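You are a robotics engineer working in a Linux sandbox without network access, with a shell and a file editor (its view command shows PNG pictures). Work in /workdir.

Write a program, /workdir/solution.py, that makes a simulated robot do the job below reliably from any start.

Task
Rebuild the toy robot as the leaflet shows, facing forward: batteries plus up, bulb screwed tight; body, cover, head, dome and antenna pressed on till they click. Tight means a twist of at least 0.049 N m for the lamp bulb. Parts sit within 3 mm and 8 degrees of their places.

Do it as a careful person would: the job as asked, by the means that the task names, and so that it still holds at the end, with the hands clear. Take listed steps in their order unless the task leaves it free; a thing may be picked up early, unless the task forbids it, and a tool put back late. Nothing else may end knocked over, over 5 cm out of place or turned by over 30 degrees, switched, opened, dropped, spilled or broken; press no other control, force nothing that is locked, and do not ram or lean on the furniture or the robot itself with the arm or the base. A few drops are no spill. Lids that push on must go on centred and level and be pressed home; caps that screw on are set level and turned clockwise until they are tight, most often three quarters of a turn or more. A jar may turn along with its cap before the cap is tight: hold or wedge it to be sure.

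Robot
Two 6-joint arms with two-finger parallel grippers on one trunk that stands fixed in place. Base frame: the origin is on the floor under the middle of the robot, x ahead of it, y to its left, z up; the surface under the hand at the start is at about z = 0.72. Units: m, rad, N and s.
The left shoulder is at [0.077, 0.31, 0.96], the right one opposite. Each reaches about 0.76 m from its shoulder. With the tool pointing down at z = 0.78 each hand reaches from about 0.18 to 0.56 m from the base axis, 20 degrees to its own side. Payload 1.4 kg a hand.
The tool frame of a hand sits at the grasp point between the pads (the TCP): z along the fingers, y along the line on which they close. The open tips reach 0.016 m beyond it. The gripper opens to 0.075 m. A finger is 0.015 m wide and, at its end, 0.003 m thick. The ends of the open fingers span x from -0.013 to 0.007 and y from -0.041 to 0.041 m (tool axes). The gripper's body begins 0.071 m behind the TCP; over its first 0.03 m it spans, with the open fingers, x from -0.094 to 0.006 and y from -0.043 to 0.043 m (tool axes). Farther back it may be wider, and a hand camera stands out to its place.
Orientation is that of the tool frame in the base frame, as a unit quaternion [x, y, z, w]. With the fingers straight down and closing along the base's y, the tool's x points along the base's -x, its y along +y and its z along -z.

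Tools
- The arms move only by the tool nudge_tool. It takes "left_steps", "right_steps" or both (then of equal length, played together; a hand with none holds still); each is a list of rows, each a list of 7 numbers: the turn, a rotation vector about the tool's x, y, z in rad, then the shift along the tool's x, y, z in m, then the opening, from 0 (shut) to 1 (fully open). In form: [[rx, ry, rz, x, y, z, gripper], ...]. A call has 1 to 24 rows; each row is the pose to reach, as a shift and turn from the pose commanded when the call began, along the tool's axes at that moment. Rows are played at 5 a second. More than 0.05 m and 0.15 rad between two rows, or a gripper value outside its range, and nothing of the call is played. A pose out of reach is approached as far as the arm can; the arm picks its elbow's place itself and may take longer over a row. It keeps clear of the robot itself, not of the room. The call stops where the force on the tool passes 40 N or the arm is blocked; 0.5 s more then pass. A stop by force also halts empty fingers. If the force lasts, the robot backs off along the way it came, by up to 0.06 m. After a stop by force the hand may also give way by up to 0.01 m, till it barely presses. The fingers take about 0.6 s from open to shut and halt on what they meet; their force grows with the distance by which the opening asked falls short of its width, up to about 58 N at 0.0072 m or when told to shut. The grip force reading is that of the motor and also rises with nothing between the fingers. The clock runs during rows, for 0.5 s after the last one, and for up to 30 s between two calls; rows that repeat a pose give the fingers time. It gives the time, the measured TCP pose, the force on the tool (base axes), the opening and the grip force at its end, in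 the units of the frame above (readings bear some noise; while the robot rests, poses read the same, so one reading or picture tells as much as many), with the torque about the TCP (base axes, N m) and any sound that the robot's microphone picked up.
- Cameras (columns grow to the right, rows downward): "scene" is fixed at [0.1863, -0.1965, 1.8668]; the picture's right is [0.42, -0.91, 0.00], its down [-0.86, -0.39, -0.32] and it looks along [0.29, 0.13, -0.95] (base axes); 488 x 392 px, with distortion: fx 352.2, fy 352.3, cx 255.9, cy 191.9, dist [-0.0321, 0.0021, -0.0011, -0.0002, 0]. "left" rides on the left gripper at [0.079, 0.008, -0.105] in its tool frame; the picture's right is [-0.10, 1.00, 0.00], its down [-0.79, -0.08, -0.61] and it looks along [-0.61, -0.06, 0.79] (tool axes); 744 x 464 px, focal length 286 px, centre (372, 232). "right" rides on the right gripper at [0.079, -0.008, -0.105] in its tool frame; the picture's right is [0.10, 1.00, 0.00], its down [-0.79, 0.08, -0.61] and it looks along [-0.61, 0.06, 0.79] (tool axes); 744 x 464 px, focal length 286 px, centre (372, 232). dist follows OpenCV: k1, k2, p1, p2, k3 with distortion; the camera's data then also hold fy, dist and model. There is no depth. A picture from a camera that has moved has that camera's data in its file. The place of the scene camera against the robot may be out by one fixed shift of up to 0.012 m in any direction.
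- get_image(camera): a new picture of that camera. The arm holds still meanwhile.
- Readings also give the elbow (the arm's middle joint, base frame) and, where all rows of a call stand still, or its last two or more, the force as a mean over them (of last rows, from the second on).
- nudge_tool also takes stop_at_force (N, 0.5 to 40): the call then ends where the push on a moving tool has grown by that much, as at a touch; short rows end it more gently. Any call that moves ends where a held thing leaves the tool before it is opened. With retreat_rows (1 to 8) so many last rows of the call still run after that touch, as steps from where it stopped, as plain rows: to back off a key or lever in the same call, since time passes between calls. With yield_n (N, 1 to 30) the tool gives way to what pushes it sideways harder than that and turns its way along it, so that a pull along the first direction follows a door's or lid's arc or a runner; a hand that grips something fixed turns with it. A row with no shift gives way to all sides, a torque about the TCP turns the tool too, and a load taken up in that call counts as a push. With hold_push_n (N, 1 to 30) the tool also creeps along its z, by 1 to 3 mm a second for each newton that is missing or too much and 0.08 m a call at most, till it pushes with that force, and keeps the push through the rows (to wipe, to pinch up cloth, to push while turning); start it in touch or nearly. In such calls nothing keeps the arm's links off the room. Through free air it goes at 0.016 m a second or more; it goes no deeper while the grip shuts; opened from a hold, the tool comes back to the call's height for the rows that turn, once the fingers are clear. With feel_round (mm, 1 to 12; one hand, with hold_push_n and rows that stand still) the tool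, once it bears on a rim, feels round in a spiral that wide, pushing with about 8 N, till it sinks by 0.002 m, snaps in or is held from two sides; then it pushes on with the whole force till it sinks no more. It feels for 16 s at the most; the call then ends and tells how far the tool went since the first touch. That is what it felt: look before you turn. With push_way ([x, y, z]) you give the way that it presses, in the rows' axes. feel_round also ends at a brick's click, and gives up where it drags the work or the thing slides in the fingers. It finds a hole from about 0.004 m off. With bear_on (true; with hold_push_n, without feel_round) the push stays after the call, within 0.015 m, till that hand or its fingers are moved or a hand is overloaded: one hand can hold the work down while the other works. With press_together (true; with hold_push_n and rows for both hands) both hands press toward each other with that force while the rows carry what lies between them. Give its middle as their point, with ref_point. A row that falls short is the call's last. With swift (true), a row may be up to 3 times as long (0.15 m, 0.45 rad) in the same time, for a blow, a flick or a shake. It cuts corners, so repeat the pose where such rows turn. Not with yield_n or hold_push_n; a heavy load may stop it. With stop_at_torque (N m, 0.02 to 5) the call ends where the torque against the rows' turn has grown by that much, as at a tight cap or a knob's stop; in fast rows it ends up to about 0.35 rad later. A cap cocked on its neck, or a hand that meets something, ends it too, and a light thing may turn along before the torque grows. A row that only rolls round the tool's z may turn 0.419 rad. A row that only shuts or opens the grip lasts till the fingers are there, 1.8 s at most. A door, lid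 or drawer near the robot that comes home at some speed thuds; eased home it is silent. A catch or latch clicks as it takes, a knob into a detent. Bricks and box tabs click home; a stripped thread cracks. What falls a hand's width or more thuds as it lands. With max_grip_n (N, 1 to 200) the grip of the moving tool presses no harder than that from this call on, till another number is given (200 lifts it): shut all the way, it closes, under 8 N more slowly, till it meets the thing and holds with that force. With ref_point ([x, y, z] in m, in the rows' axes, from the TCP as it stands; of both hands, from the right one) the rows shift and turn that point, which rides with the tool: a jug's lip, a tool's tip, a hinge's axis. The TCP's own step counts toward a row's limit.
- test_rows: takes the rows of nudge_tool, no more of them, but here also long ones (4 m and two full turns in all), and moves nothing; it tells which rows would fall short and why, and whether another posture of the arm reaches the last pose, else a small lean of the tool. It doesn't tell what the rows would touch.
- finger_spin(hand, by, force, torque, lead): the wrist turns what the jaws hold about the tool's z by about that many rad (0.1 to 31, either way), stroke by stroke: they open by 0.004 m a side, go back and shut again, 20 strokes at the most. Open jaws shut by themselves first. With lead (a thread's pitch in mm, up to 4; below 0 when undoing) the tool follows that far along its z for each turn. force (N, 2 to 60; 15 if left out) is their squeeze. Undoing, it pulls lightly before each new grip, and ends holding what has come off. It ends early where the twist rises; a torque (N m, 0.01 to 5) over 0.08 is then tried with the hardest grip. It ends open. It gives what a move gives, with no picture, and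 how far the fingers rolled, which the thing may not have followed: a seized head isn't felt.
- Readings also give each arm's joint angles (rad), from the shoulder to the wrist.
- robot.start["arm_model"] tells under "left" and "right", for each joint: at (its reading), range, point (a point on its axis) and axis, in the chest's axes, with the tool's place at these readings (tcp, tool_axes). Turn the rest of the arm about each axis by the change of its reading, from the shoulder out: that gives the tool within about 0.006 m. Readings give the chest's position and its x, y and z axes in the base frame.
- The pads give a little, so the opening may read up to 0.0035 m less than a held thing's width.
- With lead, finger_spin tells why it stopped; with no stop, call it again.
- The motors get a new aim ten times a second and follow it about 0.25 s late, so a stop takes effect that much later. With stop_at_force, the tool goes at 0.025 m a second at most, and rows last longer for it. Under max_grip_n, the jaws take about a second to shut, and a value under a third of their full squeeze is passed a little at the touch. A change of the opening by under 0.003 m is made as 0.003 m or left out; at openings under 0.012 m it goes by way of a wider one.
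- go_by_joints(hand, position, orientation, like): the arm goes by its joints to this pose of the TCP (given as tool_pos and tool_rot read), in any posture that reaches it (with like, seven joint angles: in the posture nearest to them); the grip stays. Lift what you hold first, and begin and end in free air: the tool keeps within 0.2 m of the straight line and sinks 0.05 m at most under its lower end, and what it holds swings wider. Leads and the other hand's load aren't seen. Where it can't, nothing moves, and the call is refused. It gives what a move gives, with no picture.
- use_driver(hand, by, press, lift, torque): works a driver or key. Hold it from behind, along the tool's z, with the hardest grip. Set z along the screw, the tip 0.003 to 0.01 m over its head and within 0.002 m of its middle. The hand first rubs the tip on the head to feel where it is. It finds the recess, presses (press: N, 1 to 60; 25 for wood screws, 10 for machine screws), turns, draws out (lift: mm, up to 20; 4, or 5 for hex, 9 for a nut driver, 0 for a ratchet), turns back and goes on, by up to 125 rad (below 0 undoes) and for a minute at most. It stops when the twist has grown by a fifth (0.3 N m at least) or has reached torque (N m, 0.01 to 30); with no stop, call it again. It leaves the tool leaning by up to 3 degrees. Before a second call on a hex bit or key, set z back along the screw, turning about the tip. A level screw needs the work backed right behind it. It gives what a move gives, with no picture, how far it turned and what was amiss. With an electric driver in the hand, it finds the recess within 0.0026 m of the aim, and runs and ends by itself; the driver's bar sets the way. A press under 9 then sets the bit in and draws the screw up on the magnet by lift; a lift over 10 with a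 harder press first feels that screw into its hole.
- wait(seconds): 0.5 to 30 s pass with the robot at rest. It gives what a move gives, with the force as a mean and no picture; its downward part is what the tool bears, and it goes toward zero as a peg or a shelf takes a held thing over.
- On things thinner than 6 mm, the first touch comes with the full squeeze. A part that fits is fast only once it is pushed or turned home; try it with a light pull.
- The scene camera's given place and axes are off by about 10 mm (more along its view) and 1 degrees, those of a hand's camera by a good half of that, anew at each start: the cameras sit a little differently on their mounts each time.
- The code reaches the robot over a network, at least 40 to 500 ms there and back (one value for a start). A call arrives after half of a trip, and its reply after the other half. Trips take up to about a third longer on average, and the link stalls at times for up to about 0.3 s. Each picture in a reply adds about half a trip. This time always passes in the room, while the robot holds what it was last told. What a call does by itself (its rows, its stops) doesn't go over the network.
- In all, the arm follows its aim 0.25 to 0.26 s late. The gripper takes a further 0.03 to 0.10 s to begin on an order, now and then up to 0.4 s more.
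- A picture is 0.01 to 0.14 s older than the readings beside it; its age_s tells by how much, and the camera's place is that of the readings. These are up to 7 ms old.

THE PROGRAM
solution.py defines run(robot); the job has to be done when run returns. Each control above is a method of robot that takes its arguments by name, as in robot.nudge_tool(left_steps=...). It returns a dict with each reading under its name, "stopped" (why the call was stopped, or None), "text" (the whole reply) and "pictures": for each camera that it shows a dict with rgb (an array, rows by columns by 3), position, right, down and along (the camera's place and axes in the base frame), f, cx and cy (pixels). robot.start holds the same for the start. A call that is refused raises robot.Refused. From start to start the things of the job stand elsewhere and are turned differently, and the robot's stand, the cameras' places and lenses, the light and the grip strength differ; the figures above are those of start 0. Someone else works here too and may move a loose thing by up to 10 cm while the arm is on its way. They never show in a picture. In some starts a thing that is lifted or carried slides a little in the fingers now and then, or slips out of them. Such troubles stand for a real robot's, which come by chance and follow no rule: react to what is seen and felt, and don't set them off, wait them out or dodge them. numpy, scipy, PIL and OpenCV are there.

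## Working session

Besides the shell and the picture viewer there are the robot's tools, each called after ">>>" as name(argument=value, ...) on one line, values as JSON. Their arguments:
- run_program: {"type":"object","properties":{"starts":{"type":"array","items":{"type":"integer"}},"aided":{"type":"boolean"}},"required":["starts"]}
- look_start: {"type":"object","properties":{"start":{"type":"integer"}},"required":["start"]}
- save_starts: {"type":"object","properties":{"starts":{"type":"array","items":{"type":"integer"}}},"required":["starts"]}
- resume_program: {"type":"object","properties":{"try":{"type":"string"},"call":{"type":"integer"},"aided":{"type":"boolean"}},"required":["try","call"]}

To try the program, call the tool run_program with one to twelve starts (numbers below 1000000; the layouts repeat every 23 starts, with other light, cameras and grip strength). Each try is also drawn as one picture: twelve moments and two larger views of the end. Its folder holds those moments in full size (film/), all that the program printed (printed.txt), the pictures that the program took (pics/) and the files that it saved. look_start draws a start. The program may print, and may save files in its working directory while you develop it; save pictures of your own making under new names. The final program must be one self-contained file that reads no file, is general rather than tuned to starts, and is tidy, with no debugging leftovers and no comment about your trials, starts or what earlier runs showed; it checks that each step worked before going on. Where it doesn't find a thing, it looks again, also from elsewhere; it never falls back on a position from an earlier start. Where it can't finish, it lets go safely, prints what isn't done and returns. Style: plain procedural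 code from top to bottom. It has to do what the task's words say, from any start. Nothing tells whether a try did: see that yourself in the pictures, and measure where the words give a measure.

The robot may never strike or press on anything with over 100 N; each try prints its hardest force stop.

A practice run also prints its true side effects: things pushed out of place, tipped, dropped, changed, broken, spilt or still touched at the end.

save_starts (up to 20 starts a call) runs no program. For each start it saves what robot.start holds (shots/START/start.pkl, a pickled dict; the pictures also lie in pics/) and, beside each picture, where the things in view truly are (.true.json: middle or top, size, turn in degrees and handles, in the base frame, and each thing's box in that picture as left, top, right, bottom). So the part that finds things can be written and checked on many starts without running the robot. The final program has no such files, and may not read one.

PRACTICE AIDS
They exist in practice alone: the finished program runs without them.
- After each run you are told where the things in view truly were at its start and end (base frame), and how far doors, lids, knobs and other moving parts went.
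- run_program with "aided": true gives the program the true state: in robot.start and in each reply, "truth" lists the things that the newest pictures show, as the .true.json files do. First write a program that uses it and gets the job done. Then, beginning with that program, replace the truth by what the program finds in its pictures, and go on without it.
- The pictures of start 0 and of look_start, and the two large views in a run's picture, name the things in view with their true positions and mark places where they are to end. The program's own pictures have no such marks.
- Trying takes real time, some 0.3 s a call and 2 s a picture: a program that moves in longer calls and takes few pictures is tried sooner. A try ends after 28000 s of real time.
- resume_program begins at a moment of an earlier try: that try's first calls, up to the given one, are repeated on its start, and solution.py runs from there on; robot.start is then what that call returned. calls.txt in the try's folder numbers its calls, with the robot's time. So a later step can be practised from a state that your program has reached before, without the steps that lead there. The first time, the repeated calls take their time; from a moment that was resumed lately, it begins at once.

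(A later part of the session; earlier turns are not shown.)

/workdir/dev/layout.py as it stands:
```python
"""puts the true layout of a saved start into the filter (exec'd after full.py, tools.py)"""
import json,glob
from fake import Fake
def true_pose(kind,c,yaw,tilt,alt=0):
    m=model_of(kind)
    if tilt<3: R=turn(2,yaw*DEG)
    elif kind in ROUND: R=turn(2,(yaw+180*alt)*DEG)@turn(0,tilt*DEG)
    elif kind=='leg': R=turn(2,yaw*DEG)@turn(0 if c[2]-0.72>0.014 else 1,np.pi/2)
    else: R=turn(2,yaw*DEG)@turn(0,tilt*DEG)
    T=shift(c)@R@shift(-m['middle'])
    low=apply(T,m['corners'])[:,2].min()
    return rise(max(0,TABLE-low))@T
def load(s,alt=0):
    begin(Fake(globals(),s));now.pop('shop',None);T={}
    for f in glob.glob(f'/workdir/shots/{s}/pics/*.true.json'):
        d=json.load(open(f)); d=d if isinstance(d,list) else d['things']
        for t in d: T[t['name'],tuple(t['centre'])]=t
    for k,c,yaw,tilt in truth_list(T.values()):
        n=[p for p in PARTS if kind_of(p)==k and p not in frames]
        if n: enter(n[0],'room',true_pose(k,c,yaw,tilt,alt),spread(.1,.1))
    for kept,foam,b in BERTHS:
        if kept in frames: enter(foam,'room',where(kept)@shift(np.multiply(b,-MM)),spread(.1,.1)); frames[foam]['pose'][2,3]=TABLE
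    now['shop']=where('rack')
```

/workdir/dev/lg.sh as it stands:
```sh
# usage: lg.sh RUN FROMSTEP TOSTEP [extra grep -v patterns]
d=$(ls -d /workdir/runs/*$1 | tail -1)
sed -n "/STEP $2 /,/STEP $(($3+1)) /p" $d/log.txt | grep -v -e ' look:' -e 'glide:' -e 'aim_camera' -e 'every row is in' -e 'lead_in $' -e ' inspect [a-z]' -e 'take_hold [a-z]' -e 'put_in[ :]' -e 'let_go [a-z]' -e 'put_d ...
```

View /workdir/runs/021_start10/film.png

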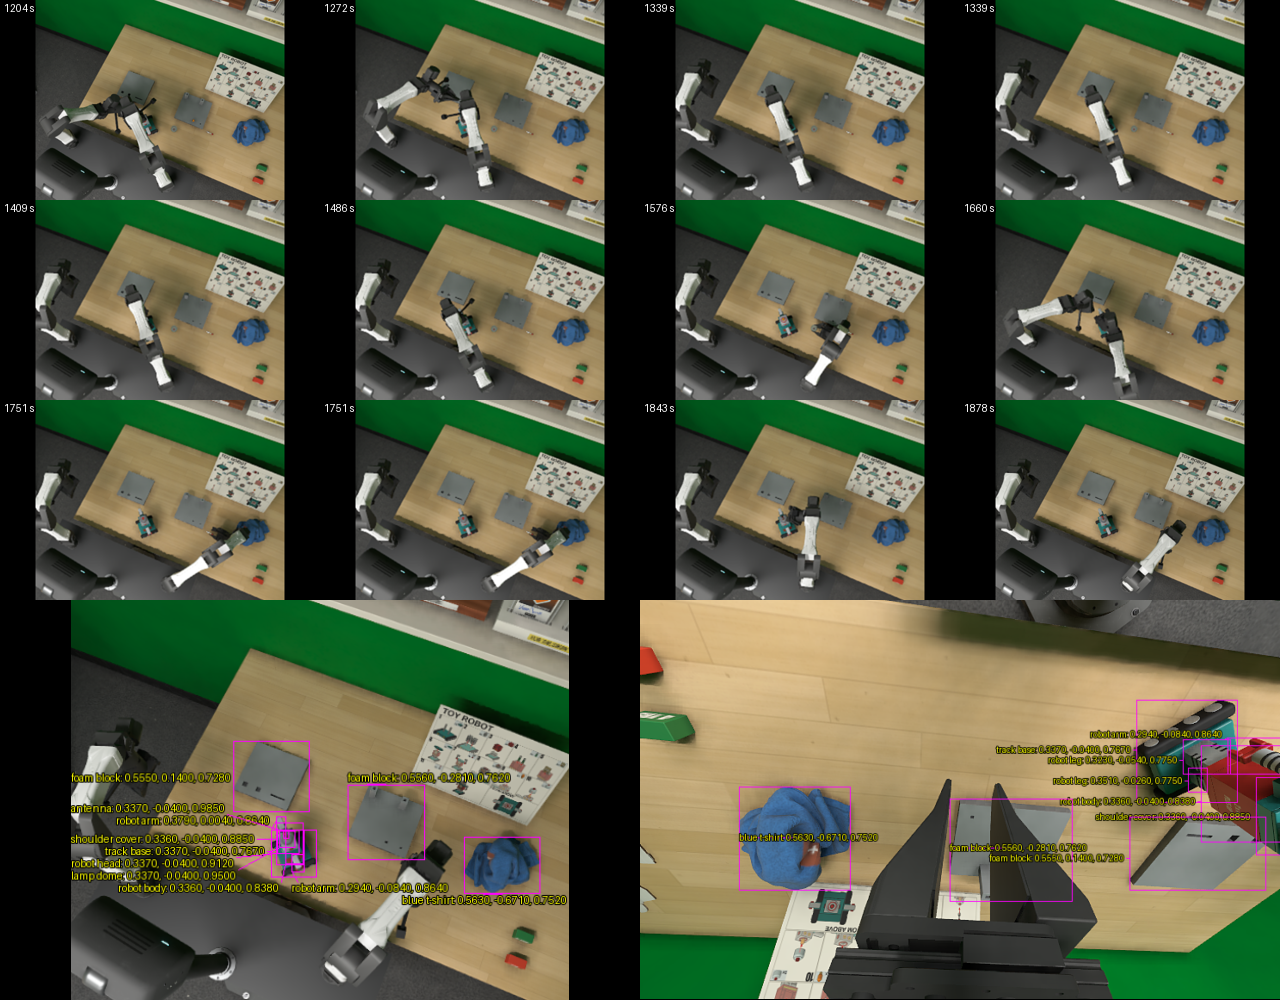

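```bash
cd /workdir; cat dev/t_plan.py; W=200 bash dev/lg.sh 021_start10 12 13 bring | cut -c1-170 | grep -v "off \[" | head -60
```

```text
exec(compile(open('/workdir/dev/full.py').read(),'/workdir/dev/full.py','exec'));exec(open('/workdir/dev/tools.py').read());exec(open('/workdir/dev/layout.py').read())
def lean(T): return np.degrees(np.arccos(-T[2,2]))
if os.environ.get('YAW'): WORK=shift(WORK[:3,3])@turn(2,float(os.environ['YAW'])*DEG)
only=os.environ.get('ONLY')
for s in map(int,sys.argv[1:]):
    load(s);[frames[n].update(pose=shift([float(os.environ.get('DX',0)),0,0])@where(n)) for n in known()];ch=np.random.default_rng(0);t0=time.process_time();out=[];done=set()
    for step in STEPS:
        names=[n for n in known() if kind_of(n)==step[0] and n not in done]
        if not names:
            n=[p for p in PARTS if kind_of(p)==step[0] and p not in frames][0];enter(n,'room',np.eye(4),spread(1,1));names=[n];out.append('-')
        elif not only or step[0] in only:
            P=[(plan(n,step),n) for n in names];P=[p for p in P if p[0]];o=''
            for k in range(4):
                if P: break
                n=names[0];w=way_out(n)
                if not w: break
                if w[1]: frames[w[0]]['pose']=w[1][5]@where(w[0]);frames[w[0]]['shoved']=frames[w[0]].get('shoved',0)+w[1][3]*0.02;o+=f"PUSH {w[0]} {w[1][1][0]} c{w[1][0]:.1f} l{lean(w[1][2]):.0f} {np.round(w[1][3][:2],1)} {w[1][4]*1e3:.0f}mm "
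                else:
                    p=plan(w[0],None);o+=f"PARK {w[0]} "
                    if p: frames[w[0]]['pose']=p['target']
                P=[p for p in [(plan(n,step),n)] if p[0]]
            if not P: n=names[0];o+='NONE'
            else:
                p,n=min(P,key=lambda p:p[0]['cost']);o+=f"{p['cost']:.1f}"
                for k in range(5):
                    o+=f" {p['hand'][0]}{p['width']*1e3:.0f}:{lean(where(n)@p['turn']@p['grip']):.0f}>{lean(p['target']@p['grip']):.0f}"
                    if p['last']: break
                    frames[n]['pose']=p['target'];p=plan(n,step)
                    if not p: o+=' LOST';break
            out.append(f'{step[0][:4]} {o}')
        else: n=names[0]
        done.add(n);frames[n]['step']=step;frames[n]['pose']=where(step[1])@seat_of(step)
    print(s,'cpu%.0f'%(time.process_time()-t0),' | '.join(out),flush=True)
[781] ======== STEP 12 ('dome', 'head', (0, 0, 40), 0)
[781] locate 
[785] inspect: dome True doubt 2.0 rivals 0 est [374, -210, 739] y15 t180 true [388, -210, 739] y42 t180
[785] locate: dome
[785] plan: dome cost 6.6 right w40 lean 45>45 last False to [ 0.31 -0.31  0.74] pad [-0.  6.  7.]
[795] check_hold dome 0.83 moved [-0.2 0.0 -0.1 1.1 0.0 -0.8] w38.5 est [372, -210, 770] y0 t180 true [387, -209, 769] y43 t180
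[795] plan: dome cost 5.8 right w38 lean 45>45 last False to [ 0.31 -0.31  0.74] pad [-0.  6.  8.]
[798] check_hold dome 0.80 moved [-0.1 -0.0 -0.4 0.2 0.0 -0.4] w38.5 est [320, -329, 762] y23 t90 true [335, -332, 762] y23 t90
[802] let_go: est [318, -330, 739] y23 t90 true [335, -332, 762] y23 t90
[803] locate 
[806] inspect: dome True doubt 2.4 rivals 0 est [317, -332, 740] y23 t91 true [332, -333, 740] y22 t90
[806] locate: dome
[806] plan: dome cost 2.7 right w40 lean 38>52 last True to [ 0.32 -0.04  0.93] pad [-0.  8. 19.]
[816] check_hold dome 0.83 moved [-0.2 -0.3 -0.3 -0.1 -0.0 -0.1] w38.5 est [316, -333, 769] y22 t90 true [331, -333, 769] y22 t90
[816] plan: dome cost 2.0 right w38 lean 38>52 last True to [ 0.32 -0.04  0.93] pad [ 0.  8. 20.]
[820] check_hold dome 0.92 moved [-0.2 0.9 -0.0 0.8 -0.0 -0.6] w38.5 est [323, -40, 983] y-135 t1 true [339, -39, 984] y105 t0
[833] dip: 5.3 z 931.7 F[-0.2, -2.3, -0.2]
[836] press: 2.0 at [321.9 -39.9 930.9] lean 51.3 F[0.3, 1.0, 2.9]
[839] lead_in: True
[839] lower_in 
[842] lower_in: True
[845] let_go: est [323, -40, 951] y-136 t0 true [337, -40, 951] y104 t0
[845] finish 
[847] press_on_top 
[857] dip: 7.0 z 970.9 F[-1.5, -1.2, 0.3]
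[858] press: 6 at [322.7 -40.1 969.6] lean 0.6 F[0.6, 0.7, 9.2]
[859] press: 11 at [321.9 -40.4 968.4] lean 0.8 F[1.2, -0.4, 13.7]
[860] press: 15 at [321.2 -40.5 967.6] lean 1.0 F[-2.0, -1.8, 16.2]
[861] TEXT nudge_tool heard: snap
[861] press: 18 at [321.  -40.7 966. ] lean 1.2 F[-1.0, -2.0, 17.9]
[863] finish: False
[863] finish 
[865] finish: True
[865] ======== STEP 13 ('antenna', 'dome', (0, 0, 31), 0)
[865] locate 
[868] inspect: antenna True doubt 2.6 rivals 0 est [442, -433, 726] y-5 t91 true [456, -433, 726] y87 t90
[868] locate: antenna
[868] plan: antenna cost 5.0 right w12 lean 31>60 last True to [ 0.32 -0.04  0.96] pad [-0. 13. 16.]
[877] check_hold antenna 0.72 moved [0.1 -0.4 -0.3 0.6 0.1 0.3] w10.9 est [439, -432, 755] y-4 t91 true [454, -431, 755] y-160 t90
[877] plan: antenna cost 3.0 right w11 lean 31>60 last True to [ 0.32 -0.04  0.96] pad [-0. 13. 17.]
[878] TEXT test_rows right hand would fall short: row 19, 20 (row 19: joint 6 at its end (1 is at the shoulder); short by 0.017 m and 2.985 rad; another posture of the ar
[881] check_hold antenna 0.72 moved [-0.2 -0.3 0.4 0.5 0.2 -0.7] w10.9 est [324, -41, 1004] y-136 t0 true [339, -40, 1004] y-76 t0
[895] dip: 7.8 z 965.8 F[-0.7, -0.9, 0.6]
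[898] press: 2.0 at [321.8 -39.2 965.6] lean 59.5 F[0.2, -0.5, 3.6]
[901] lead_in: True
[901] lower_in 
[904] try_poses antenna 27 moved [1.0 1.1 -0.8 -0.1 -0.2 -0.5]
[905] press: 2.0 at [322.4 -39.7 966. ] lean 60.0 F[-0.8, -1.0, 2.9]
[910] press: 2.0 at [322.1 -39.4 965.7] lean 60.3 F[-0.1, -0.3, 3.2]
[911] lower_in: True
[914] let_go: est [322, -39, 990] y-137 t1 true [337, -39, 990] y-76 t1
[914] finish 
[916] press_by_grip 
[927] press: 6 at [322.1 -40.1 961.4] lean 14.7 F[2.4, 1.0, 7.6]
[928] press: 11 at [321.7 -39.9 960.4] lean 14.6 F[0.4, -1.0, 11.6]
[929] TEXT nudge_tool heard: snap
[929] press: 15 at [321.3 -39.9 958.5] lean 14.4 F[-2.1, -1.6, 15.1]
[933] finish: False
[933] finish 
[935] finish: True
```

```bash
cd /workdir && export OMP_NUM_THREADS=1 OPENBLAS_NUM_THREADS=1; (YAW=-90 DX=0.015 timeout 550 python dev/t_plan.py 0 7 8 12 16 > tmp/y90.txt 2>&1 &) ; YAW=-135 DX=0.015 timeout 550 python dev/t_plan.py 0 7 8 12 16 > tmp/y135.txt 2>&1; sleep 20; cat tmp/y90.txt; echo; cat tmp/y135.txt
```

```text
0 cpu111 base 3.7 r48:45>45 l48:0>0 | leg 0.0 l30:0>0 | leg 0.1 l30:8>8 | body PUSH body l c0.4 l35 [0.9 0.5] 49mm 7.1 l70:54>38 r53:45>45 | batt 0.6 l14:8>8 | batt 0.6 l14:0>0 | pane 0.4 l4:8>8 | cove 0.4 r52:7>7 | arm 2.8 r40:30>30 | arm NONE | head 0.5 r56:7>7 | bulb 3.8 r15:8>83 | dome 0.3 r40:8>8 | ante 4.7 r12:38>52
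7 cpu175 base 2.3 l8:38>38 | leg 0.3 l30:23>23 | leg 0.7 l26:23>23 | body 6.6 r70:60>30 r53:60>30 | batt 0.6 l14:8>8 | batt 0.6 l14:8>8 | pane 0.4 l4:8>8 | cove 0.2 r52:0>0 | arm 2.8 r40:30>30 | arm NONE | head 0.0 r44:7>7 | bulb 7.7 r15:0>0 l15:0>90 | dome 3.9 r40:33>60 | ante PUSH rack r c0.0 l0 [1. 0.] 29mm 4.7 r12:38>52
8 cpu127 base 0.0 r48:0>0 | leg 0.0 l30:0>0 | leg 0.1 l30:15>15 | body PUSH body l c0.6 l35 [0.1 1. ] 46mm 6.7 l70:45>45 l53:30>60 | batt 0.6 l14:8>8 | batt 0.6 l14:8>8 | pane 0.4 l4:8>8 | cove 0.2 r52:0>0 | arm 2.4 r40:15>15 | arm NONE | head 0.0 r44:7>7 | bulb NONE | dome 5.6 r40:24>23 r40:38>52 | ante 6.1 r12:0>90
12 cpu114 base 1.0 r8:22>22 | leg 0.0 l30:0>0 | leg 1.7 l30:38>52 | body 6.9 l70:48>45 l53:30>60 | batt 0.6 l14:8>8 | batt 0.6 l14:8>8 | pane 1.2 l4:38>38 | cove 0.4 r52:7>7 | arm 2.8 r40:30>30 | arm NONE | head 0.1 r44:15>15 | bulb PUSH rack r c0.0 l0 [1. 0.] 29mm 3.8 r15:8>83 | dome 0.2 r40:8>8 | ante 5.3 r12:0>90

0 cpu112 base 1.7 r48:45>45 | leg 0.0 l30:0>0 | leg 0.0 l30:8>8 | body PUSH body l c0.4 l35 [0.9 0.5] 49mm 6.7 l70:54>38 r53:60>30 | batt 0.5 l14:0>0 | batt 0.5 l14:0>0 | pane 0.3 l4:0>0 | cove 0.4 r52:7>7 | arm 2.8 r40:30>30 | arm 3.3 r40:30>30 | head 0.5 r56:0>0 | bulb 3.8 r15:8>83 | dome 0.3 r40:8>8 | ante 4.7 r12:38>52
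7 cpu176 base 0.5 r48:30>30 | leg 0.3 l30:23>23 | leg 0.7 l26:23>23 | body 6.4 r70:60>30 r53:60>30 | batt 0.5 l14:0>0 | batt 0.5 l14:0>0 | pane 0.3 l4:0>0 | cove 0.2 r52:0>0 | arm 2.8 r40:30>30 | arm 3.3 r40:30>30 | head 0.0 r44:7>7 | bulb 7.7 r15:0>0 l15:0>90 | dome 2.9 l40:47>45 | ante PUSH rack r c0.0 l0 [1. 0.] 29mm 4.7 r12:38>52
8 cpu137 base 0.0 r48:0>0 | leg 0.0 l30:0>0 | leg 0.1 l30:15>15 | body PUSH body l c0.6 l35 [0.1 1. ] 46mm 5.9 l70:60>30 l53:60>30 | batt 0.5 l14:0>0 | batt 0.5 l14:0>0 | pane 0.3 l4:0>0 | cove 0.2 r52:0>0 | arm 2.4 r40:15>15 | arm 2.8 r40:22>22 | head 0.0 r44:7>7 | bulb NONE | dome 5.6 r40:24>23 r40:38>52 | ante 6.1 r12:0>90
12 cpu117 base 0.5 r48:30>30 | leg 0.0 l30:0>0 | leg 1.6 l30:45>45 | body 5.7 l70:48>45 l53:60>30 | batt 0.5 l14:0>0 | batt 0.5 l14:0>0 | pane 1.2 l4:38>38 | cove 0.4 r52:7>7 | arm 2.8 r40:30>30 | arm 3.3 r40:30>30 | head 0.1 r44:15>15 | bulb PUSH rack r c0.0 l0 [1. 0.] 29mm 3.8 r15:8>83 | dome 0.2 r40:8>8 | ante 5.3 r12:0>90
```

>>> run_program(starts=[0,1,2,3,4,5,6,9,11,17,20,21], aided=true)

```text
start 0: the program ran to its end; ended at 2585 s after 1119 calls; force stops 0; side effects: none; picture: runs/022_start0/film.png
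truly, at the start (base frame, m): track base middle [0.627, -0.037, 0.767], turned -81.0 degrees; robot leg middle [0.532, 0.169, 0.761], turned -13.0 degrees; robot leg middle [0.51, 0.219, 0.761], turned 64.0 degrees; battery middle [0.491, 0.327, 0.744], turned -100.0 degrees; battery middle [0.572, 0.328, 0.744], turned -39.0 degrees; dial panel middle [0.49, 0.138, 0.754], turned -90.0 degrees; robot arm middle [0.62, -0.165, 0.779], turned -90.0 degrees; robot arm middle [0.62, -0.27, 0.779], turned -90.0 degrees; robot body middle [0.671, 0.119, 0.758], turned 119.0 degrees; shoulder cover middle [0.552, -0.2, 0.751], turned -90.0 degrees; robot head middle [0.55, -0.3, 0.757], turned 0.0 degrees; lamp bulb middle [0.486, -0.34, 0.727], turned -1.0 degrees; lamp dome middle [0.487, -0.18, 0.755], turned -90.0 degrees; antenna middle [0.502, -0.397, 0.726], turned -25.0 degrees; red price sign middle [0.29, -0.75, 0.737], turned -90.0 degrees; green size sign middle [0.37, -0.75, 0.737], turned -90.0 degrees
truly, at the end (base frame, m): track base middle [0.317, -0.041, 0.767], turned -92.0 degrees; robot leg middle [0.318, -0.022, 0.775], turned 88.0 degrees; robot leg middle [0.316, -0.061, 0.775], turned -92.0 degrees; dial panel middle [0.297, -0.041, 0.853], turned -92.0 degrees; robot arm middle [0.319, 0.02, 0.864], turned 88.0 degrees; robot arm middle [0.316, -0.103, 0.864], turned -92.0 degrees; robot body middle [0.317, -0.041, 0.838], turned -92.0 degrees; shoulder cover middle [0.317, -0.041, 0.885], turned -92.0 degrees; robot head middle [0.317, -0.041, 0.912], turned -94.0 degrees; lamp bulb middle [0.317, -0.041, 0.937], turned 100.0 degrees; lamp dome middle [0.487, -0.179, 0.755], turned -96.0 degrees; antenna middle [0.502, -0.397, 0.726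], turned -25.0 degrees; foam block middle [0.555, -0.23, 0.762], turned -90.0 degrees; blue t-shirt middle [0.563, -0.621, 0.752], its own corners (two of the hem, then the upper outer ends) [[0.484, -0.625, 0.721], [0.556, -0.617, 0.721], [0.612, -0.719, 0.721], [0.508, -0.544, 0.721]], the middle of its top edge [0.647, -0.643, 0.725], 21% lying open; foam block middle [0.555, 0.19, 0.728], turned -90.0 degrees; red price sign middle [0.29, -0.75, 0.737], turned -90.0 degrees
bas33 leg49 leg42 bod294*** bat44 bat42 pan44 cov53 arm43 arm45 hea62 bul168 dom!125************ cpu515 mem419

start 1: the program ran to its end; ended at 1486 s after 785 calls; force stops 0; side effects: toy tray a on the floor; picture: runs/022_start1/film.png
truly, at the start (base frame, m): track base middle [0.556, -0.174, 0.767], turned -77.0 degrees; robot leg middle [0.662, 0.185, 0.733], turned 2.0 degrees; robot leg middle [0.536, 0.103, 0.761], turned 175.0 degrees; battery middle [0.49, 0.11, 0.748], turned -90.0 degrees; battery middle [0.513, 0.17, 0.744], turned 71.0 degrees; dial panel middle [0.49, -0.012, 0.754], turned -90.0 degrees; robot arm middle [0.62, -0.315, 0.779], turned -90.0 degrees; robot arm middle [0.62, -0.42, 0.779], turned -90.0 degrees; robot body middle [0.586, -0.025, 0.762], turned -103.0 degrees; shoulder cover middle [0.552, -0.35, 0.751], turned -90.0 degrees; robot head middle [0.691, -0.497, 0.742], turned -92.0 degrees; lamp bulb middle [0.514, -0.55, 0.727], turned 37.0 degrees; lamp dome middle [0.368, -0.298, 0.739], turned 109.0 degrees; antenna middle [0.454, -0.474, 0.726], turned -180.0 degrees; foam block middle [0.555, -0.38, 0.762], turned -90.0 degrees
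truly, at the end (base frame, m): track base middle [0.633, -0.093, 0.776], turned -56.0 degrees; robot leg middle [0.636, -0.098, 0.754], turned -56.0 degrees; robot leg middle [0.64, -0.103, 0.794], turned -56.0 degrees; dial panel middle [0.492, 0.043, 0.722], turned -7.0 degrees; robot arm middle [0.62, -0.315, 0.779], turned -90.0 degrees; robot arm middle [0.62, -0.42, 0.779], turned -90.0 degrees; robot body middle [0.672, -0.151, 0.764], turned -58.0 degrees; shoulder cover middle [0.552, -0.35, 0.751], turned -90.0 degrees; robot head middle [0.691, -0.497, 0.742], turned -92.0 degrees; lamp bulb middle [0.514, -0.55, 0.727], turned 37.0 degrees; lamp dome middle [0.368, -0.298, 0.739], turned 109.0 degrees; antenna middle [0.454, -0.474, 0.726], turned -180.0 degrees; foam block middle [0.555, -0.38, 0.762], turned -90.0 degrees
bas27 leg43 leg69 bod75 bat39 bat44 pan!419***** cpu279 mem413

start 2: the program ran to its end; ended at 961 s after 493 calls; force stops 1, the hardest at 40 N; side effects: toy body is still touched; picture: runs/022_start2/film.png
truly, at the start (base frame, m): track base middle [0.535, -0.078, 0.767], turned 58.0 degrees; robot leg middle [0.552, 0.124, 0.761], turned -117.0 degrees; robot leg middle [0.547, 0.262, 0.745], turned -66.0 degrees; battery middle [0.49, 0.21, 0.748], turned -90.0 degrees; battery middle [0.49, 0.16, 0.748], turned -90.0 degrees; dial panel middle [0.49, 0.088, 0.754], turned -90.0 degrees; robot arm middle [0.62, -0.215, 0.779], turned -90.0 degrees; robot arm middle [0.62, -0.32, 0.779], turned -90.0 degrees; robot body middle [0.605, 0.045, 0.762], turned 175.0 degrees; shoulder cover middle [0.552, -0.25, 0.751], turned -90.0 degrees; robot head middle [0.557, -0.398, 0.752], turned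 96.0 degrees; lamp bulb middle [0.487, -0.44, 0.727], turned -143.0 degrees; lamp dome middle [0.481, -0.2, 0.755], turned -80.0 degrees; antenna middle [0.466, -0.399, 0.726], turned 19.0 degrees; foam block middle [0.555, -0.28, 0.762], turned -90.0 degrees
truly, at the end (base frame, m): track base middle [0.304, 0.392, 0.767], turned -3.0 degrees; battery middle [0.49, 0.21, 0.748], turned -90.0 degrees; battery middle [0.49, 0.16, 0.748], turned -90.0 degrees; dial panel middle [0.49, 0.088, 0.754], turned -90.0 degrees; robot arm middle [0.62, -0.215, 0.779], turned -90.0 degrees; robot arm middle [0.62, -0.32, 0.779], turned -90.0 degrees; robot body middle [0.304, 0.391, 0.838], turned -4.0 degrees; shoulder cover middle [0.552, -0.25, 0.751], turned -90.0 degrees; robot head middle [0.557, -0.398, 0.752], turned 96.0 degrees; lamp bulb middle [0.487, -0.44, 0.727], turned -143.0 degrees; lamp dome middle [0.481, -0.2, 0.755], turned -80.0 degrees; antenna middle [0.466, -0.399, 0.726], turned 19.0 degrees; foam block middle [0.555, 0.14, 0.728], turned -90.0 degrees; foam block middle [0.555, -0.28, 0.762], turned -90.0 degrees; blue t-shirt middle [0.563, -0.671, 0.752], its own corners (two of the hem, then the upper outer ends) [[0.484, -0.675, 0.721], [0.556, -0.667, 0.721], [0.612, -0.769, 0.721], [0.508, -0.594, 0.721]], the middle of its top edge [0.647, -0.693, 0.725], 21% lying open
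bas28 leg47 leg48 bod!307**** cpu141 mem209

start 3: the program ran to its end; ended at 2229 s after 986 calls; force stops 0; side effects: none; picture: runs/022_start3/film.png
truly, at the start (base frame, m): track base middle [0.625, -0.073, 0.767], turned 99.0 degrees; robot leg middle [0.598, 0.309, 0.745], turned 58.0 degrees; robot leg middle [0.49, 0.214, 0.761], turned 83.0 degrees; battery middle [0.527, 0.232, 0.744], turned -172.0 degrees; battery middle [0.487, 0.142, 0.748], turned -91.0 degrees; dial panel middle [0.486, 0.07, 0.754], turned -91.0 degrees; robot arm middle [0.62, -0.215, 0.779], turned -90.0 degrees; robot arm middle [0.62, -0.32, 0.779], turned -90.0 degrees; robot body middle [0.625, 0.062, 0.762], turned 173.0 degrees; shoulder cover middle [0.552, -0.25, 0.751], turned -90.0 degrees; robot head middle [0.578, -0.417, 0.741], turned -132.0 degrees; lamp bulb middle [0.466, -0.406, 0.727], turned 38.0 degrees; lamp dome middle [0.38, -0.178, 0.739], turned -8.0 degrees; antenna middle [0.46, -0.443, 0.726], turned -139.0 degrees; foam block middle [0.555, -0.28, 0.762], turned -90.0 degrees
truly, at the end (base frame, m): track base middle [0.342, -0.051, 0.767], turned -91.0 degrees; robot leg middle [0.342, -0.031, 0.775], turned 89.0 degrees; robot leg middle [0.341, -0.071, 0.775], turned 89.0 degrees; dial panel middle [0.321, -0.051, 0.853], turned -90.0 degrees; robot arm middle [0.342, 0.01, 0.864], turned 90.0 degrees; robot arm middle [0.341, -0.112, 0.864], turned -90.0 degrees; robot body middle [0.341, -0.051, 0.838], turned -90.0 degrees; shoulder cover middle [0.341, -0.051, 0.885], turned -90.0 degrees; robot head middle [0.342, -0.051, 0.912], turned -94.0 degrees; lamp dome middle [0.342, -0.051, 0.95], turned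 148.0 degrees; antenna middle [0.342, -0.051, 0.985], turned -131.0 degrees; foam block middle [0.555, -0.28, 0.762], turned -90.0 degrees; blue t-shirt middle [0.563, -0.671, 0.752], its own corners (two of the hem, then the upper outer ends) [[0.484, -0.675, 0.721], [0.556, -0.667, 0.721], [0.612, -0.769, 0.721], [0.508, -0.594, 0.721]], the middle of its top edge [0.647, -0.693, 0.725], 21% lying open
bas27 leg49 leg50 bod123 bat41 bat37 pan42 cov44 arm55 arm56 hea64 bul170 dom86 ant84 cpu388 mem417

start 4: the program ran to its end; ended at 1974 s after 960 calls; force stops 0; side effects: none; picture: runs/022_start4/film.png
truly, at the start (base frame, m): track base middle [0.639, -0.194, 0.767], turned 95.0 degrees; robot leg middle [0.648, 0.198, 0.745], turned -58.0 degrees; robot leg middle [0.486, 0.096, 0.761], turned -121.0 degrees; battery middle [0.543, 0.172, 0.744], turned 136.0 degrees; battery middle [0.493, 0.149, 0.744], turned 45.0 degrees; dial panel middle [0.472, -0.019, 0.754], turned -94.0 degrees; robot arm middle [0.62, -0.315, 0.779], turned -90.0 degrees; robot arm middle [0.62, -0.42, 0.779], turned -90.0 degrees; robot body middle [0.624, -0.022, 0.762], turned 70.0 degrees; shoulder cover middle [0.552, -0.35, 0.751], turned -90.0 degrees; robot head middle [0.537, -0.532, 0.741], turned -92.0 degrees; lamp bulb middle [0.484, -0.528, 0.727], turned 120.0 degrees; lamp dome middle [0.487, -0.33, 0.755], turned -90.0 degrees; antenna middle [0.447, -0.405, 0.726], turned 77.0 degrees; foam block middle [0.555, -0.38, 0.762], turned -90.0 degrees
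truly, at the end (base frame, m): track base middle [0.326, -0.052, 0.767], turned -93.0 degrees; robot leg middle [0.326, -0.032, 0.775], turned -92.0 degrees; robot leg middle [0.324, -0.072, 0.775], turned 81.0 degrees; dial panel middle [0.305, -0.05, 0.853], turned -93.0 degrees; robot arm middle [0.329, 0.01, 0.864], turned 87.0 degrees; robot arm middle [0.323, -0.113, 0.864], turned -93.0 degrees; robot body middle [0.325, -0.052, 0.838], turned -93.0 degrees; shoulder cover middle [0.325, -0.052, 0.885], turned -93.0 degrees; robot head middle [0.326, -0.052, 0.912], turned -97.0 degrees; lamp dome middle [0.326, -0.052, 0.95], turned 44.0 degrees; antenna middle [0.326, -0.052, 0.985], turned 160.0 degrees; foam block middle [0.556, -0.381, 0.762], turned -90.0 degrees
bas27 leg44 leg43 bod177* bat47 bat42 pan68 cov43 arm45 arm46 hea64 bul141 dom46 ant69 cpu353 mem412

start 5: the program ran to its end; ended at 1086 s after 521 calls; force stops 1, the hardest at 40 N; side effects: toy body is still touched; picture: runs/022_start5/film.png
truly, at the start (base frame, m): track base middle [0.591, -0.085, 0.767], turned -83.0 degrees; robot leg middle [0.477, 0.3, 0.745], turned 31.0 degrees; robot leg middle [0.571, 0.273, 0.745], turned 18.0 degrees; battery middle [0.491, 0.246, 0.744], turned 167.0 degrees; battery middle [0.492, 0.156, 0.748], turned -90.0 degrees; dial panel middle [0.492, 0.084, 0.754], turned -90.0 degrees; robot arm middle [0.62, -0.215, 0.779], turned -90.0 degrees; robot arm middle [0.62, -0.32, 0.779], turned -90.0 degrees; robot body middle [0.607, 0.066, 0.762], turned 149.0 degrees; shoulder cover middle [0.553, -0.25, 0.751], turned -90.0 degrees; robot head middle [0.576, -0.409, 0.749], turned -15.0 degrees; lamp bulb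 middle [0.45, -0.362, 0.727], turned -179.0 degrees; lamp dome middle [0.484, -0.198, 0.755], turned 3.0 degrees; antenna middle [0.487, -0.41, 0.726], turned 102.0 degrees; red price sign middle [0.29, -0.8, 0.737], turned -90.0 degrees; green size sign middle [0.37, -0.8, 0.737], turned -90.0 degrees
truly, at the end (base frame, m): track base middle [0.302, -0.395, 0.767], turned 175.0 degrees; robot leg middle [0.283, -0.393, 0.775], turned -5.0 degrees; battery middle [0.491, 0.246, 0.744], turned 167.0 degrees; battery middle [0.492, 0.156, 0.748], turned -90.0 degrees; dial panel middle [0.492, 0.084, 0.754], turned -90.0 degrees; robot arm middle [0.632, -0.137, 0.779], turned -119.0 degrees; robot arm middle [0.581, -0.228, 0.779], turned -119.0 degrees; robot body middle [0.302, -0.394, 0.838], turned 175.0 degrees; shoulder cover middle [0.556, -0.135, 0.751], turned -119.0 degrees; robot head middle [0.404, -0.324, 0.742], turned 68.0 degrees; lamp bulb middle [0.434, -0.362, 0.728], turned -178.0 degrees; lamp dome middle [0.522, -0.056, 0.755], turned -26.0 degrees; antenna middle [0.477, -0.411, 0.726], turned 7.0 degrees; foam block middle [0.544, -0.161, 0.762], turned -119.0 degrees; blue t-shirt middle [0.562, -0.67, 0.751], its own corners (two of the hem, then the upper outer ends) [[0.484, -0.675, 0.721], [0.556, -0.667, 0.721], [0.612, -0.769, 0.721], [0.504, -0.594, 0.721]], the middle of its top edge [0.648, -0.692, 0.725], 20% lying open; red price sign middle [0.29, -0.8, 0.737], turned -90.0 degrees
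bas26 leg47* leg45 bod!338***** cpu169 mem209

start 6: the program ran to its end; ended at 1006 s after 532 calls; force stops 0; side effects: none; picture: runs/022_start6/film.png
truly, at the start (base frame, m): track base middle [0.596, -0.171, 0.767], turned -56.0 degrees; robot leg middle [0.506, 0.206, 0.745], turned 140.0 degrees; robot leg middle [0.52, 0.084, 0.761], turned 8.0 degrees; battery middle [0.42, 0.182, 0.744], turned -78.0 degrees; battery middle [0.445, 0.058, 0.748], turned -90.0 degrees; dial panel middle [0.445, -0.014, 0.754], turned -90.0 degrees; robot arm middle [0.57, -0.315, 0.779], turned -90.0 degrees; robot arm middle [0.57, -0.42, 0.779], turned -90.0 degrees; robot body middle [0.504, -0.022, 0.762], turned 110.0 degrees; shoulder cover middle [0.502, -0.35, 0.751], turned -90.0 degrees; robot head middle [0.536, -0.504, 0.751], turned -146.0 degrees; lamp bulb middle [0.43, -0.512, 0.727], turned 86.0 degrees; lamp dome middle [0.317, -0.315, 0.74], turned 56.0 degrees; antenna middle [0.343, -0.373, 0.726], turned 68.0 degrees; foam block middle [0.505, -0.38, 0.762], turned -90.0 degrees; foam block middle [0.51, 0.039, 0.728], turned -90.0 degrees
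truly, at the end (base frame, m): track base middle [0.316, -0.046, 0.767], turned -136.0 degrees; robot leg middle [0.301, -0.06, 0.775], turned 44.0 degrees; robot leg middle [0.331, -0.032, 0.775], turned 44.0 degrees; robot arm middle [0.272, -0.089, 0.864], turned -136.0 degrees; robot arm middle [0.574, -0.42, 0.794], turned -87.0 degrees; robot body middle [0.316, -0.046, 0.838], turned -136.0 degrees; shoulder cover middle [0.316, -0.046, 0.885], turned -136.0 degrees; robot head middle [0.536, -0.506, 0.75], turned -148.0 degrees; lamp bulb middle [0.43, -0.512, 0.727], turned 86.0 degrees; lamp dome middle [0.317, -0.315, 0.74], turned 56.0 degrees; antenna middle [0.343, -0.373, 0.726], turned 68.0 degrees; foam block middle [0.505, -0.38, 0.762], turned -90.0 degrees
bas25 leg46 leg46 bod110* bat43 bat41 pan49 cov42 arm42 arm!18************ cpu189 mem405

start 9: the program ran to its end; ended at 1847 s after 943 calls; force stops 0; side effects: none; picture: runs/022_start9/film.png
truly, at the start (base frame, m): track base middle [0.49, -0.121, 0.767], turned -60.0 degrees; robot leg middle [0.604, 0.186, 0.761], turned -65.0 degrees; robot leg middle [0.506, 0.233, 0.735], turned -173.0 degrees; battery middle [0.45, 0.151, 0.748], turned -87.0 degrees; battery middle [0.458, 0.224, 0.744], turned -60.0 degrees; dial panel middle [0.457, 0.029, 0.754], turned -87.0 degrees; robot arm middle [0.57, -0.265, 0.779], turned -90.0 degrees; robot arm middle [0.57, -0.37, 0.779], turned -90.0 degrees; robot body middle [0.517, 0.033, 0.762], turned -75.0 degrees; shoulder cover middle [0.502, -0.3, 0.751], turned -90.0 degrees; robot head middle [0.502, -0.448, 0.752], turned 109.0 degrees; lamp bulb middle [0.437, -0.355, 0.742], turned -90.0 degrees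; lamp dome middle [0.356, -0.238, 0.739], turned -164.0 degrees; antenna middle [0.503, -0.514, 0.726], turned 71.0 degrees; red price sign middle [0.24, -0.85, 0.737], turned -90.0 degrees; foam block middle [0.519, 0.085, 0.728], turned -87.0 degrees
truly, at the end (base frame, m): track base middle [0.32, -0.043, 0.767], turned -94.0 degrees; robot leg middle [0.321, -0.023, 0.775], turned 86.0 degrees; robot leg middle [0.319, -0.063, 0.775], turned 86.0 degrees; robot arm middle [0.317, -0.104, 0.864], turned -93.0 degrees; robot arm middle [0.323, 0.019, 0.864], turned 87.0 degrees; robot body middle [0.319, -0.043, 0.838], turned -93.0 degrees; shoulder cover middle [0.319, -0.043, 0.885], turned -93.0 degrees; robot head middle [0.32, -0.043, 0.912], turned -96.0 degrees; foam block middle [0.505, -0.33, 0.762], turned -90.0 degrees; blue t-shirt middle [0.513, -0.721, 0.752], its own corners (two of the hem, then the upper outer ends) [[0.434, -0.725, 0.721], [0.506, -0.717, 0.721], [0.562, -0.819, 0.721], [0.458, -0.644, 0.721]], the middle of its top edge [0.597, -0.743, 0.725], 21% lying open
bas23 leg67 leg49 bod115* bat41 bat42 pan41 cov46 arm40 arm49 hea64 bul158 dom82 ant68 cpu316 mem407

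start 11: the program ran to its end; ended at 2351 s after 1027 calls; force stops 0; side effects: none; picture: runs/022_start11/film.png
truly, at the start (base frame, m): track base middle [0.595, -0.021, 0.767], turned -62.0 degrees; robot leg middle [0.474, 0.344, 0.745], turned 90.0 degrees; robot leg middle [0.537, 0.253, 0.761], turned -84.0 degrees; battery middle [0.571, 0.325, 0.744], turned -140.0 degrees; battery middle [0.481, 0.197, 0.748], turned -84.0 degrees; dial panel middle [0.488, 0.125, 0.754], turned -84.0 degrees; robot arm middle [0.62, -0.165, 0.779], turned -90.0 degrees; robot arm middle [0.62, -0.27, 0.779], turned -90.0 degrees; robot body middle [0.608, 0.125, 0.762], turned 100.0 degrees; shoulder cover middle [0.552, -0.2, 0.751], turned -90.0 degrees; robot head middle [0.535, -0.329, 0.757], turned 87.0 degrees; lamp bulb middle [0.45, -0.246, 0.727], turned -69.0 degrees; lamp dome middle [0.469, -0.175, 0.755], turned 161.0 degrees; antenna middle [0.466, -0.374, 0.726], turned 19.0 degrees; foam block middle [0.555, -0.23, 0.762], turned -90.0 degrees; foam block middle [0.547, 0.184, 0.728], turned -84.0 degrees
truly, at the end (base frame, m): track base middle [0.33, -0.04, 0.767], turned -93.0 degrees; robot leg middle [0.329, -0.06, 0.775], turned -93.0 degrees; robot leg middle [0.331, -0.02, 0.775], turned 87.0 degrees; dial panel middle [0.309, -0.039, 0.853], turned -92.0 degrees; robot arm middle [0.333, 0.021, 0.864], turned 87.0 degrees; robot arm middle [0.327, -0.101, 0.864], turned -93.0 degrees; robot body middle [0.329, -0.04, 0.838], turned -93.0 degrees; shoulder cover middle [0.329, -0.04, 0.885], turned -93.0 degrees; robot head middle [0.33, -0.04, 0.912], turned -96.0 degrees; lamp dome middle [0.33, -0.04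, 0.95], turned 138.0 degrees; antenna middle [0.33, -0.04, 0.985], turned 162.0 degrees; foam block middle [0.547, 0.184, 0.728], turned -84.0 degrees; foam block middle [0.579, -0.231, 0.762], turned -92.0 degrees; blue t-shirt middle [0.563, -0.621, 0.752], its own corners (two of the hem, then the upper outer ends) [[0.484, -0.625, 0.721], [0.556, -0.617, 0.721], [0.612, -0.719, 0.721], [0.508, -0.544, 0.721]], the middle of its top edge [0.647, -0.643, 0.725], 21% lying open; red price sign middle [0.29, -0.75, 0.737], turned -90.0 degrees; green size sign middle [0.37, -0.75, 0.737], turned -90.0 degrees
bas25 leg46 leg42 bod264*** bat45 bat43 pan39 cov48 arm42 arm43 hea70 bul156 dom42 ant64 cpu279 mem415

start 17: the program ran to its end; ended at 2772 s after 1297 calls; force stops 0; side effects: none; picture: runs/022_start17/film.png
truly, at the start (base frame, m): track base middle [0.645, -0.076, 0.767], turned 163.0 degrees; robot leg middle [0.698, 0.159, 0.733], turned -170.0 degrees; robot leg middle [0.545, 0.146, 0.761], turned 15.0 degrees; battery middle [0.52, 0.25, 0.744], turned 154.0 degrees; battery middle [0.482, 0.149, 0.748], turned -95.0 degrees; dial panel middle [0.475, 0.078, 0.754], turned -95.0 degrees; robot arm middle [0.614, -0.219, 0.779], turned -92.0 degrees; robot arm middle [0.611, -0.324, 0.779], turned -92.0 degrees; robot body middle [0.625, 0.073, 0.762], turned 9.0 degrees; shoulder cover middle [0.546, -0.251, 0.751], turned -92.0 degrees; robot head middle [0.54, -0.351, 0.757], turned -2.0 degrees; lamp bulb middle [0.482, -0.446, 0.727], turned -28.0 degrees; lamp dome middle [0.459, -0.196, 0.755], turned 161.0 degrees; antenna middle [0.454, -0.407, 0.726], turned -5.0 degrees; red price sign middle [0.29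, -0.8, 0.737], turned -90.0 degrees; green size sign middle [0.37, -0.8, 0.737], turned -90.0 degrees
truly, at the end (base frame, m): track base middle [0.317, -0.052, 0.767], turned -94.0 degrees; robot leg middle [0.318, -0.033, 0.775], turned 87.0 degrees; robot leg middle [0.316, -0.072, 0.775], turned 86.0 degrees; robot arm middle [0.32, 0.009, 0.864], turned 87.0 degrees; robot arm middle [0.314, -0.114, 0.864], turned -93.0 degrees; robot body middle [0.316, -0.052, 0.838], turned -93.0 degrees; shoulder cover middle [0.316, -0.052, 0.885], turned -93.0 degrees; robot head middle [0.334, -0.06, 0.918], turned -93.0 degrees; lamp bulb middle [0.344, -0.061, 0.941], turned -93.0 degrees; lamp dome middle [0.437, -0.169, 0.746], turned 176.0 degrees; antenna middle [0.454, -0.407, 0.726], turned -5.0 degrees; foam block middle [0.548, -0.281, 0.762], turned -92.0 degrees; blue t-shirt middle [0.563, -0.671, 0.752], its own corners (two of the hem, then the upper outer ends) [[0.484, -0.675, 0.721], [0.556, -0.667, 0.721], [0.612, -0.769, 0.721], [0.508, -0.594, 0.721]], the middle of its top edge [0.647, -0.693, 0.725], 21% lying open; foam block middle [0.545, 0.124, 0.728], turned -95.0 degrees
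bas25 leg44 leg50 bod120 bat42 bat41 pan44 cov47 arm41 arm46 hea86* bul!652********** cpu669 mem412

start 20: the program ran to its end; ended at 2244 s after 1133 calls; force stops 0; side effects: none; picture: runs/022_start20/film.png
truly, at the start (base frame, m): track base middle [0.609, -0.073, 0.767], turned -64.0 degrees; robot leg middle [0.577, 0.284, 0.745], turned -87.0 degrees; robot leg middle [0.472, 0.29, 0.733], turned 18.0 degrees; battery middle [0.49, 0.21, 0.748], turned -90.0 degrees; battery middle [0.49, 0.16, 0.748], turned -90.0 degrees; dial panel middle [0.49, 0.088, 0.754], turned -90.0 degrees; robot arm middle [0.62, -0.215, 0.779], turned -90.0 degrees; robot arm middle [0.62, -0.32, 0.779], turned -90.0 degrees; robot body middle [0.667, 0.084, 0.759], turned -68.0 degrees; shoulder cover middle [0.552, -0.25, 0.751], turned -90.0 degrees; robot head middle [0.52, -0.414, 0.741], turned -85.0 degrees; lamp dome middle [0.47, -0.074, 0.74], turned -130.0 degrees; antenna middle [0.447, -0.332, 0.726], turned 81.0 degrees; red price sign middle [0.29, -0.8, 0.737], turned -90.0 degrees; green size sign middle [0.37, -0.8, 0.737], turned -90.0 degrees; foam block middle [0.555, 0.14, 0.728], turned -90.0 degrees
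truly, at the end (base frame, m): track base middle [0.33, -0.041, 0.767], turned -93.0 degrees; robot leg middle [0.331, -0.021, 0.775], turned 86.0 degrees; robot leg middle [0.328, -0.061, 0.775], turned -94.0 degrees; dial panel middle [0.309, -0.04, 0.853], turned -94.0 degrees; robot arm middle [0.325, -0.102, 0.864], turned -94.0 degrees; robot arm middle [0.334, 0.02, 0.864], turned 86.0 degrees; robot body middle [0.329, -0.041, 0.838], turned -94.0 degrees; shoulder cover middle [0.329, -0.041, 0.885], turned -94.0 degrees; robot head middle [0.33, -0.041, 0.912], turned -98.0 degrees; lamp dome middle [0.33, -0.041, 0.95], turned -73.0 degrees; antenna middle [0.329, -0.041, 0.987], turned 160.0 degrees; foam block middle [0.556, -0.28, 0.762], turned -90.0 degrees; foam block middle [0.556, 0.16, 0.728], turned -90.0 degrees; blue t-shirt middle [0.563, -0.671, 0.752], its own corners (two of the hem, then the upper outer ends) [[0.484, -0.675, 0.721], [0.556, -0.667, 0.721], [0.612, -0.769, 0.721], [0.508, -0.594, 0.721]], the middle of its top edge [0.647, -0.693, 0.725], 21% lying open
bas25 leg47 leg62 bod180* bat48 bat45 pan46* cov47 arm47 arm152 hea66 bul133 dom62 ant115 cpu313 mem411

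start 21: the program ran to its end; ended at 1357 s after 680 calls; force stops 0; side effects: none; picture: runs/022_start21/film.png
truly, at the start (base frame, m): track base middle [0.551, -0.028, 0.767], turned 3.0 degrees; robot leg middle [0.566, 0.353, 0.745], turned -47.0 degrees; robot leg middle [0.571, 0.207, 0.761], turned 178.0 degrees; battery middle [0.488, 0.248, 0.748], turned -96.0 degrees; battery middle [0.52, 0.308, 0.744], turned -105.0 degrees; dial panel middle [0.475, 0.126, 0.754], turned -96.0 degrees; robot arm middle [0.62, -0.165, 0.779], turned -90.0 degrees; robot arm middle [0.62, -0.27, 0.779], turned -90.0 degrees; robot body middle [0.539, 0.126, 0.762], turned -114.0 degrees; shoulder cover middle [0.552, -0.2, 0.751], turned -90.0 degrees; robot head middle [0.647, -0.361, 0.749], turned 36.0 degrees; lamp bulb middle [0.483, -0.347, 0.727], turned 32.0 degrees; lamp dome middle [0.37, -0.192, 0.739], turned 115.0 degrees; antenna middle [0.668, -0.275, 0.726], turned 94.0 degrees; foam block middle [0.555, -0.23, 0.762], turned -90.0 degrees; foam block middle [0.545, 0.171, 0.728], turned -96.0 degrees
truly, at the end (base frame, m): track base middle [0.326, -0.038, 0.767], turned -136.0 degrees; robot leg middle [0.312, -0.053, 0.775], turned 44.0 degrees; robot leg middle [0.34, -0.025, 0.775], turned -136.0 degrees; dial panel middle [0.311, -0.024, 0.853], turned -136.0 degrees; robot arm middle [0.282, -0.082, 0.864], turned -136.0 degrees; robot arm middle [0.702, -0.277, 0.732], turned -167.0 degrees; robot body middle [0.326, -0.038, 0.838], turned -136.0 degrees; shoulder cover middle [0.326, -0.038, 0.885], turned -136.0 degrees; robot head middle [0.647, -0.361, 0.749], turned 35.0 degrees; lamp bulb middle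 [0.483, -0.347, 0.727], turned 32.0 degrees; lamp dome middle [0.37, -0.192, 0.739], turned 115.0 degrees; antenna middle [0.664, -0.275, 0.726], turned -176.0 degrees; foam block middle [0.555, -0.23, 0.762], turned -90.0 degrees; blue t-shirt middle [0.563, -0.621, 0.752], its own corners (two of the hem, then the upper outer ends) [[0.484, -0.625, 0.721], [0.556, -0.617, 0.721], [0.612, -0.719, 0.721], [0.508, -0.544, 0.721]], the middle of its top edge [0.647, -0.643, 0.725], 21% lying open; foam block middle [0.545, 0.171, 0.728], turned -96.0 degrees; red price sign middle [0.29, -0.75, 0.737], turned -90.0 degrees
bas27 leg48 leg44 bod202*** bat46 bat43 pan42 cov45 arm37 arm!87************ cpu181 mem408
```

```bash
cd /workdir; sort -k4 -n tmp/mem.txt | tail -1; for s in 0 1 2 4 5 6 9 11 17 20 21; do echo "== $s: $(grep PRINT runs/022_start$s/log.txt | sed 's/ [0-9]*s\] *PRINT Trouble://; s/\[//' | cut -c1-62 | awk '{k=$0;sub(/^[0-9]+/,"",k); if(k!=p) printf "%s |",$0; p=k}' | cut -c1-620)"; done
```

```text
19:26:03 Mem: 3984 2319 1343 13 568 1664 1.90 1.54 1.75 4/186 8311
== 0: 283 the right arm was stopped (out of reach). |409 the body does not go in. |1098 the dome does not go in. |1098 the left arm has no clear way. |1119 2585s] PRINT Not done: dome, antenna. |
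== 1: 422 the panel sits another way in the jaws. |518 the jaws did not shut squarely on the panel. |540 the toy is not where it was. |658 no base is to be seen. |785 1486s] PRINT Not done: panel, cover, arm, arm, head, bulb, |
== 2: 257 the left arm was stopped (out of reach). |283 the toy is not where it was. |384 no base is to be seen. |493 961s] PRINT Not done: body, battery, battery, panel, cover |
== 4: 200 the right arm was stopped (out of reach). |960 1974s] PRINT The toy robot is built. |
== 5: 92 the leg sits another way in the jaws. |209 the right arm has no clear way. |274 the right arm was stopped (out of reach). |286 the toy is not where it was. |407 no base is to be seen. |521 1086s] PRINT Not done: body, battery, battery, panel, cove |
== 6: 215 the fingers did not get round the body. |516 the right arm has no clear way. |532 1006s] PRINT Not done: arm, head, bulb, dome, antenna. |
== 9: 240 the left arm was stopped (stopped in row 8 (left hand): th |943 1847s] PRINT The toy robot is built. |
== 11: 241 the right arm was stopped (out of reach). |321 the body does not go in. |1027 2351s] PRINT The toy robot is built. |
== 17: 592 the right arm was stopped (stopped in row 7 (right hand):  |841 no hand can turn the bulb. |847 the bulb is not in its seat. |858 the bulb sits another way in the jaws. |881 the bulb cannot be made out in the jaws. |1048 the bulb does not go in. |1180 the bulb sits another way in the jaws. |1289 no bulb is to be seen. |1297 2772s] PRINT Not done: bulb, dome, antenna. |
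== 20: 295 the left arm was stopped (stopped in row 6 (left hand): th |468 the panel has moved. |1133 2244s] PRINT The toy robot is built. |
== 21: 261 the left arm was stopped (out of reach). |640 the arm cannot be gripped as it lies. |680 1357s] PRINT Not done: arm, head, bulb, dome, antenna. |
```

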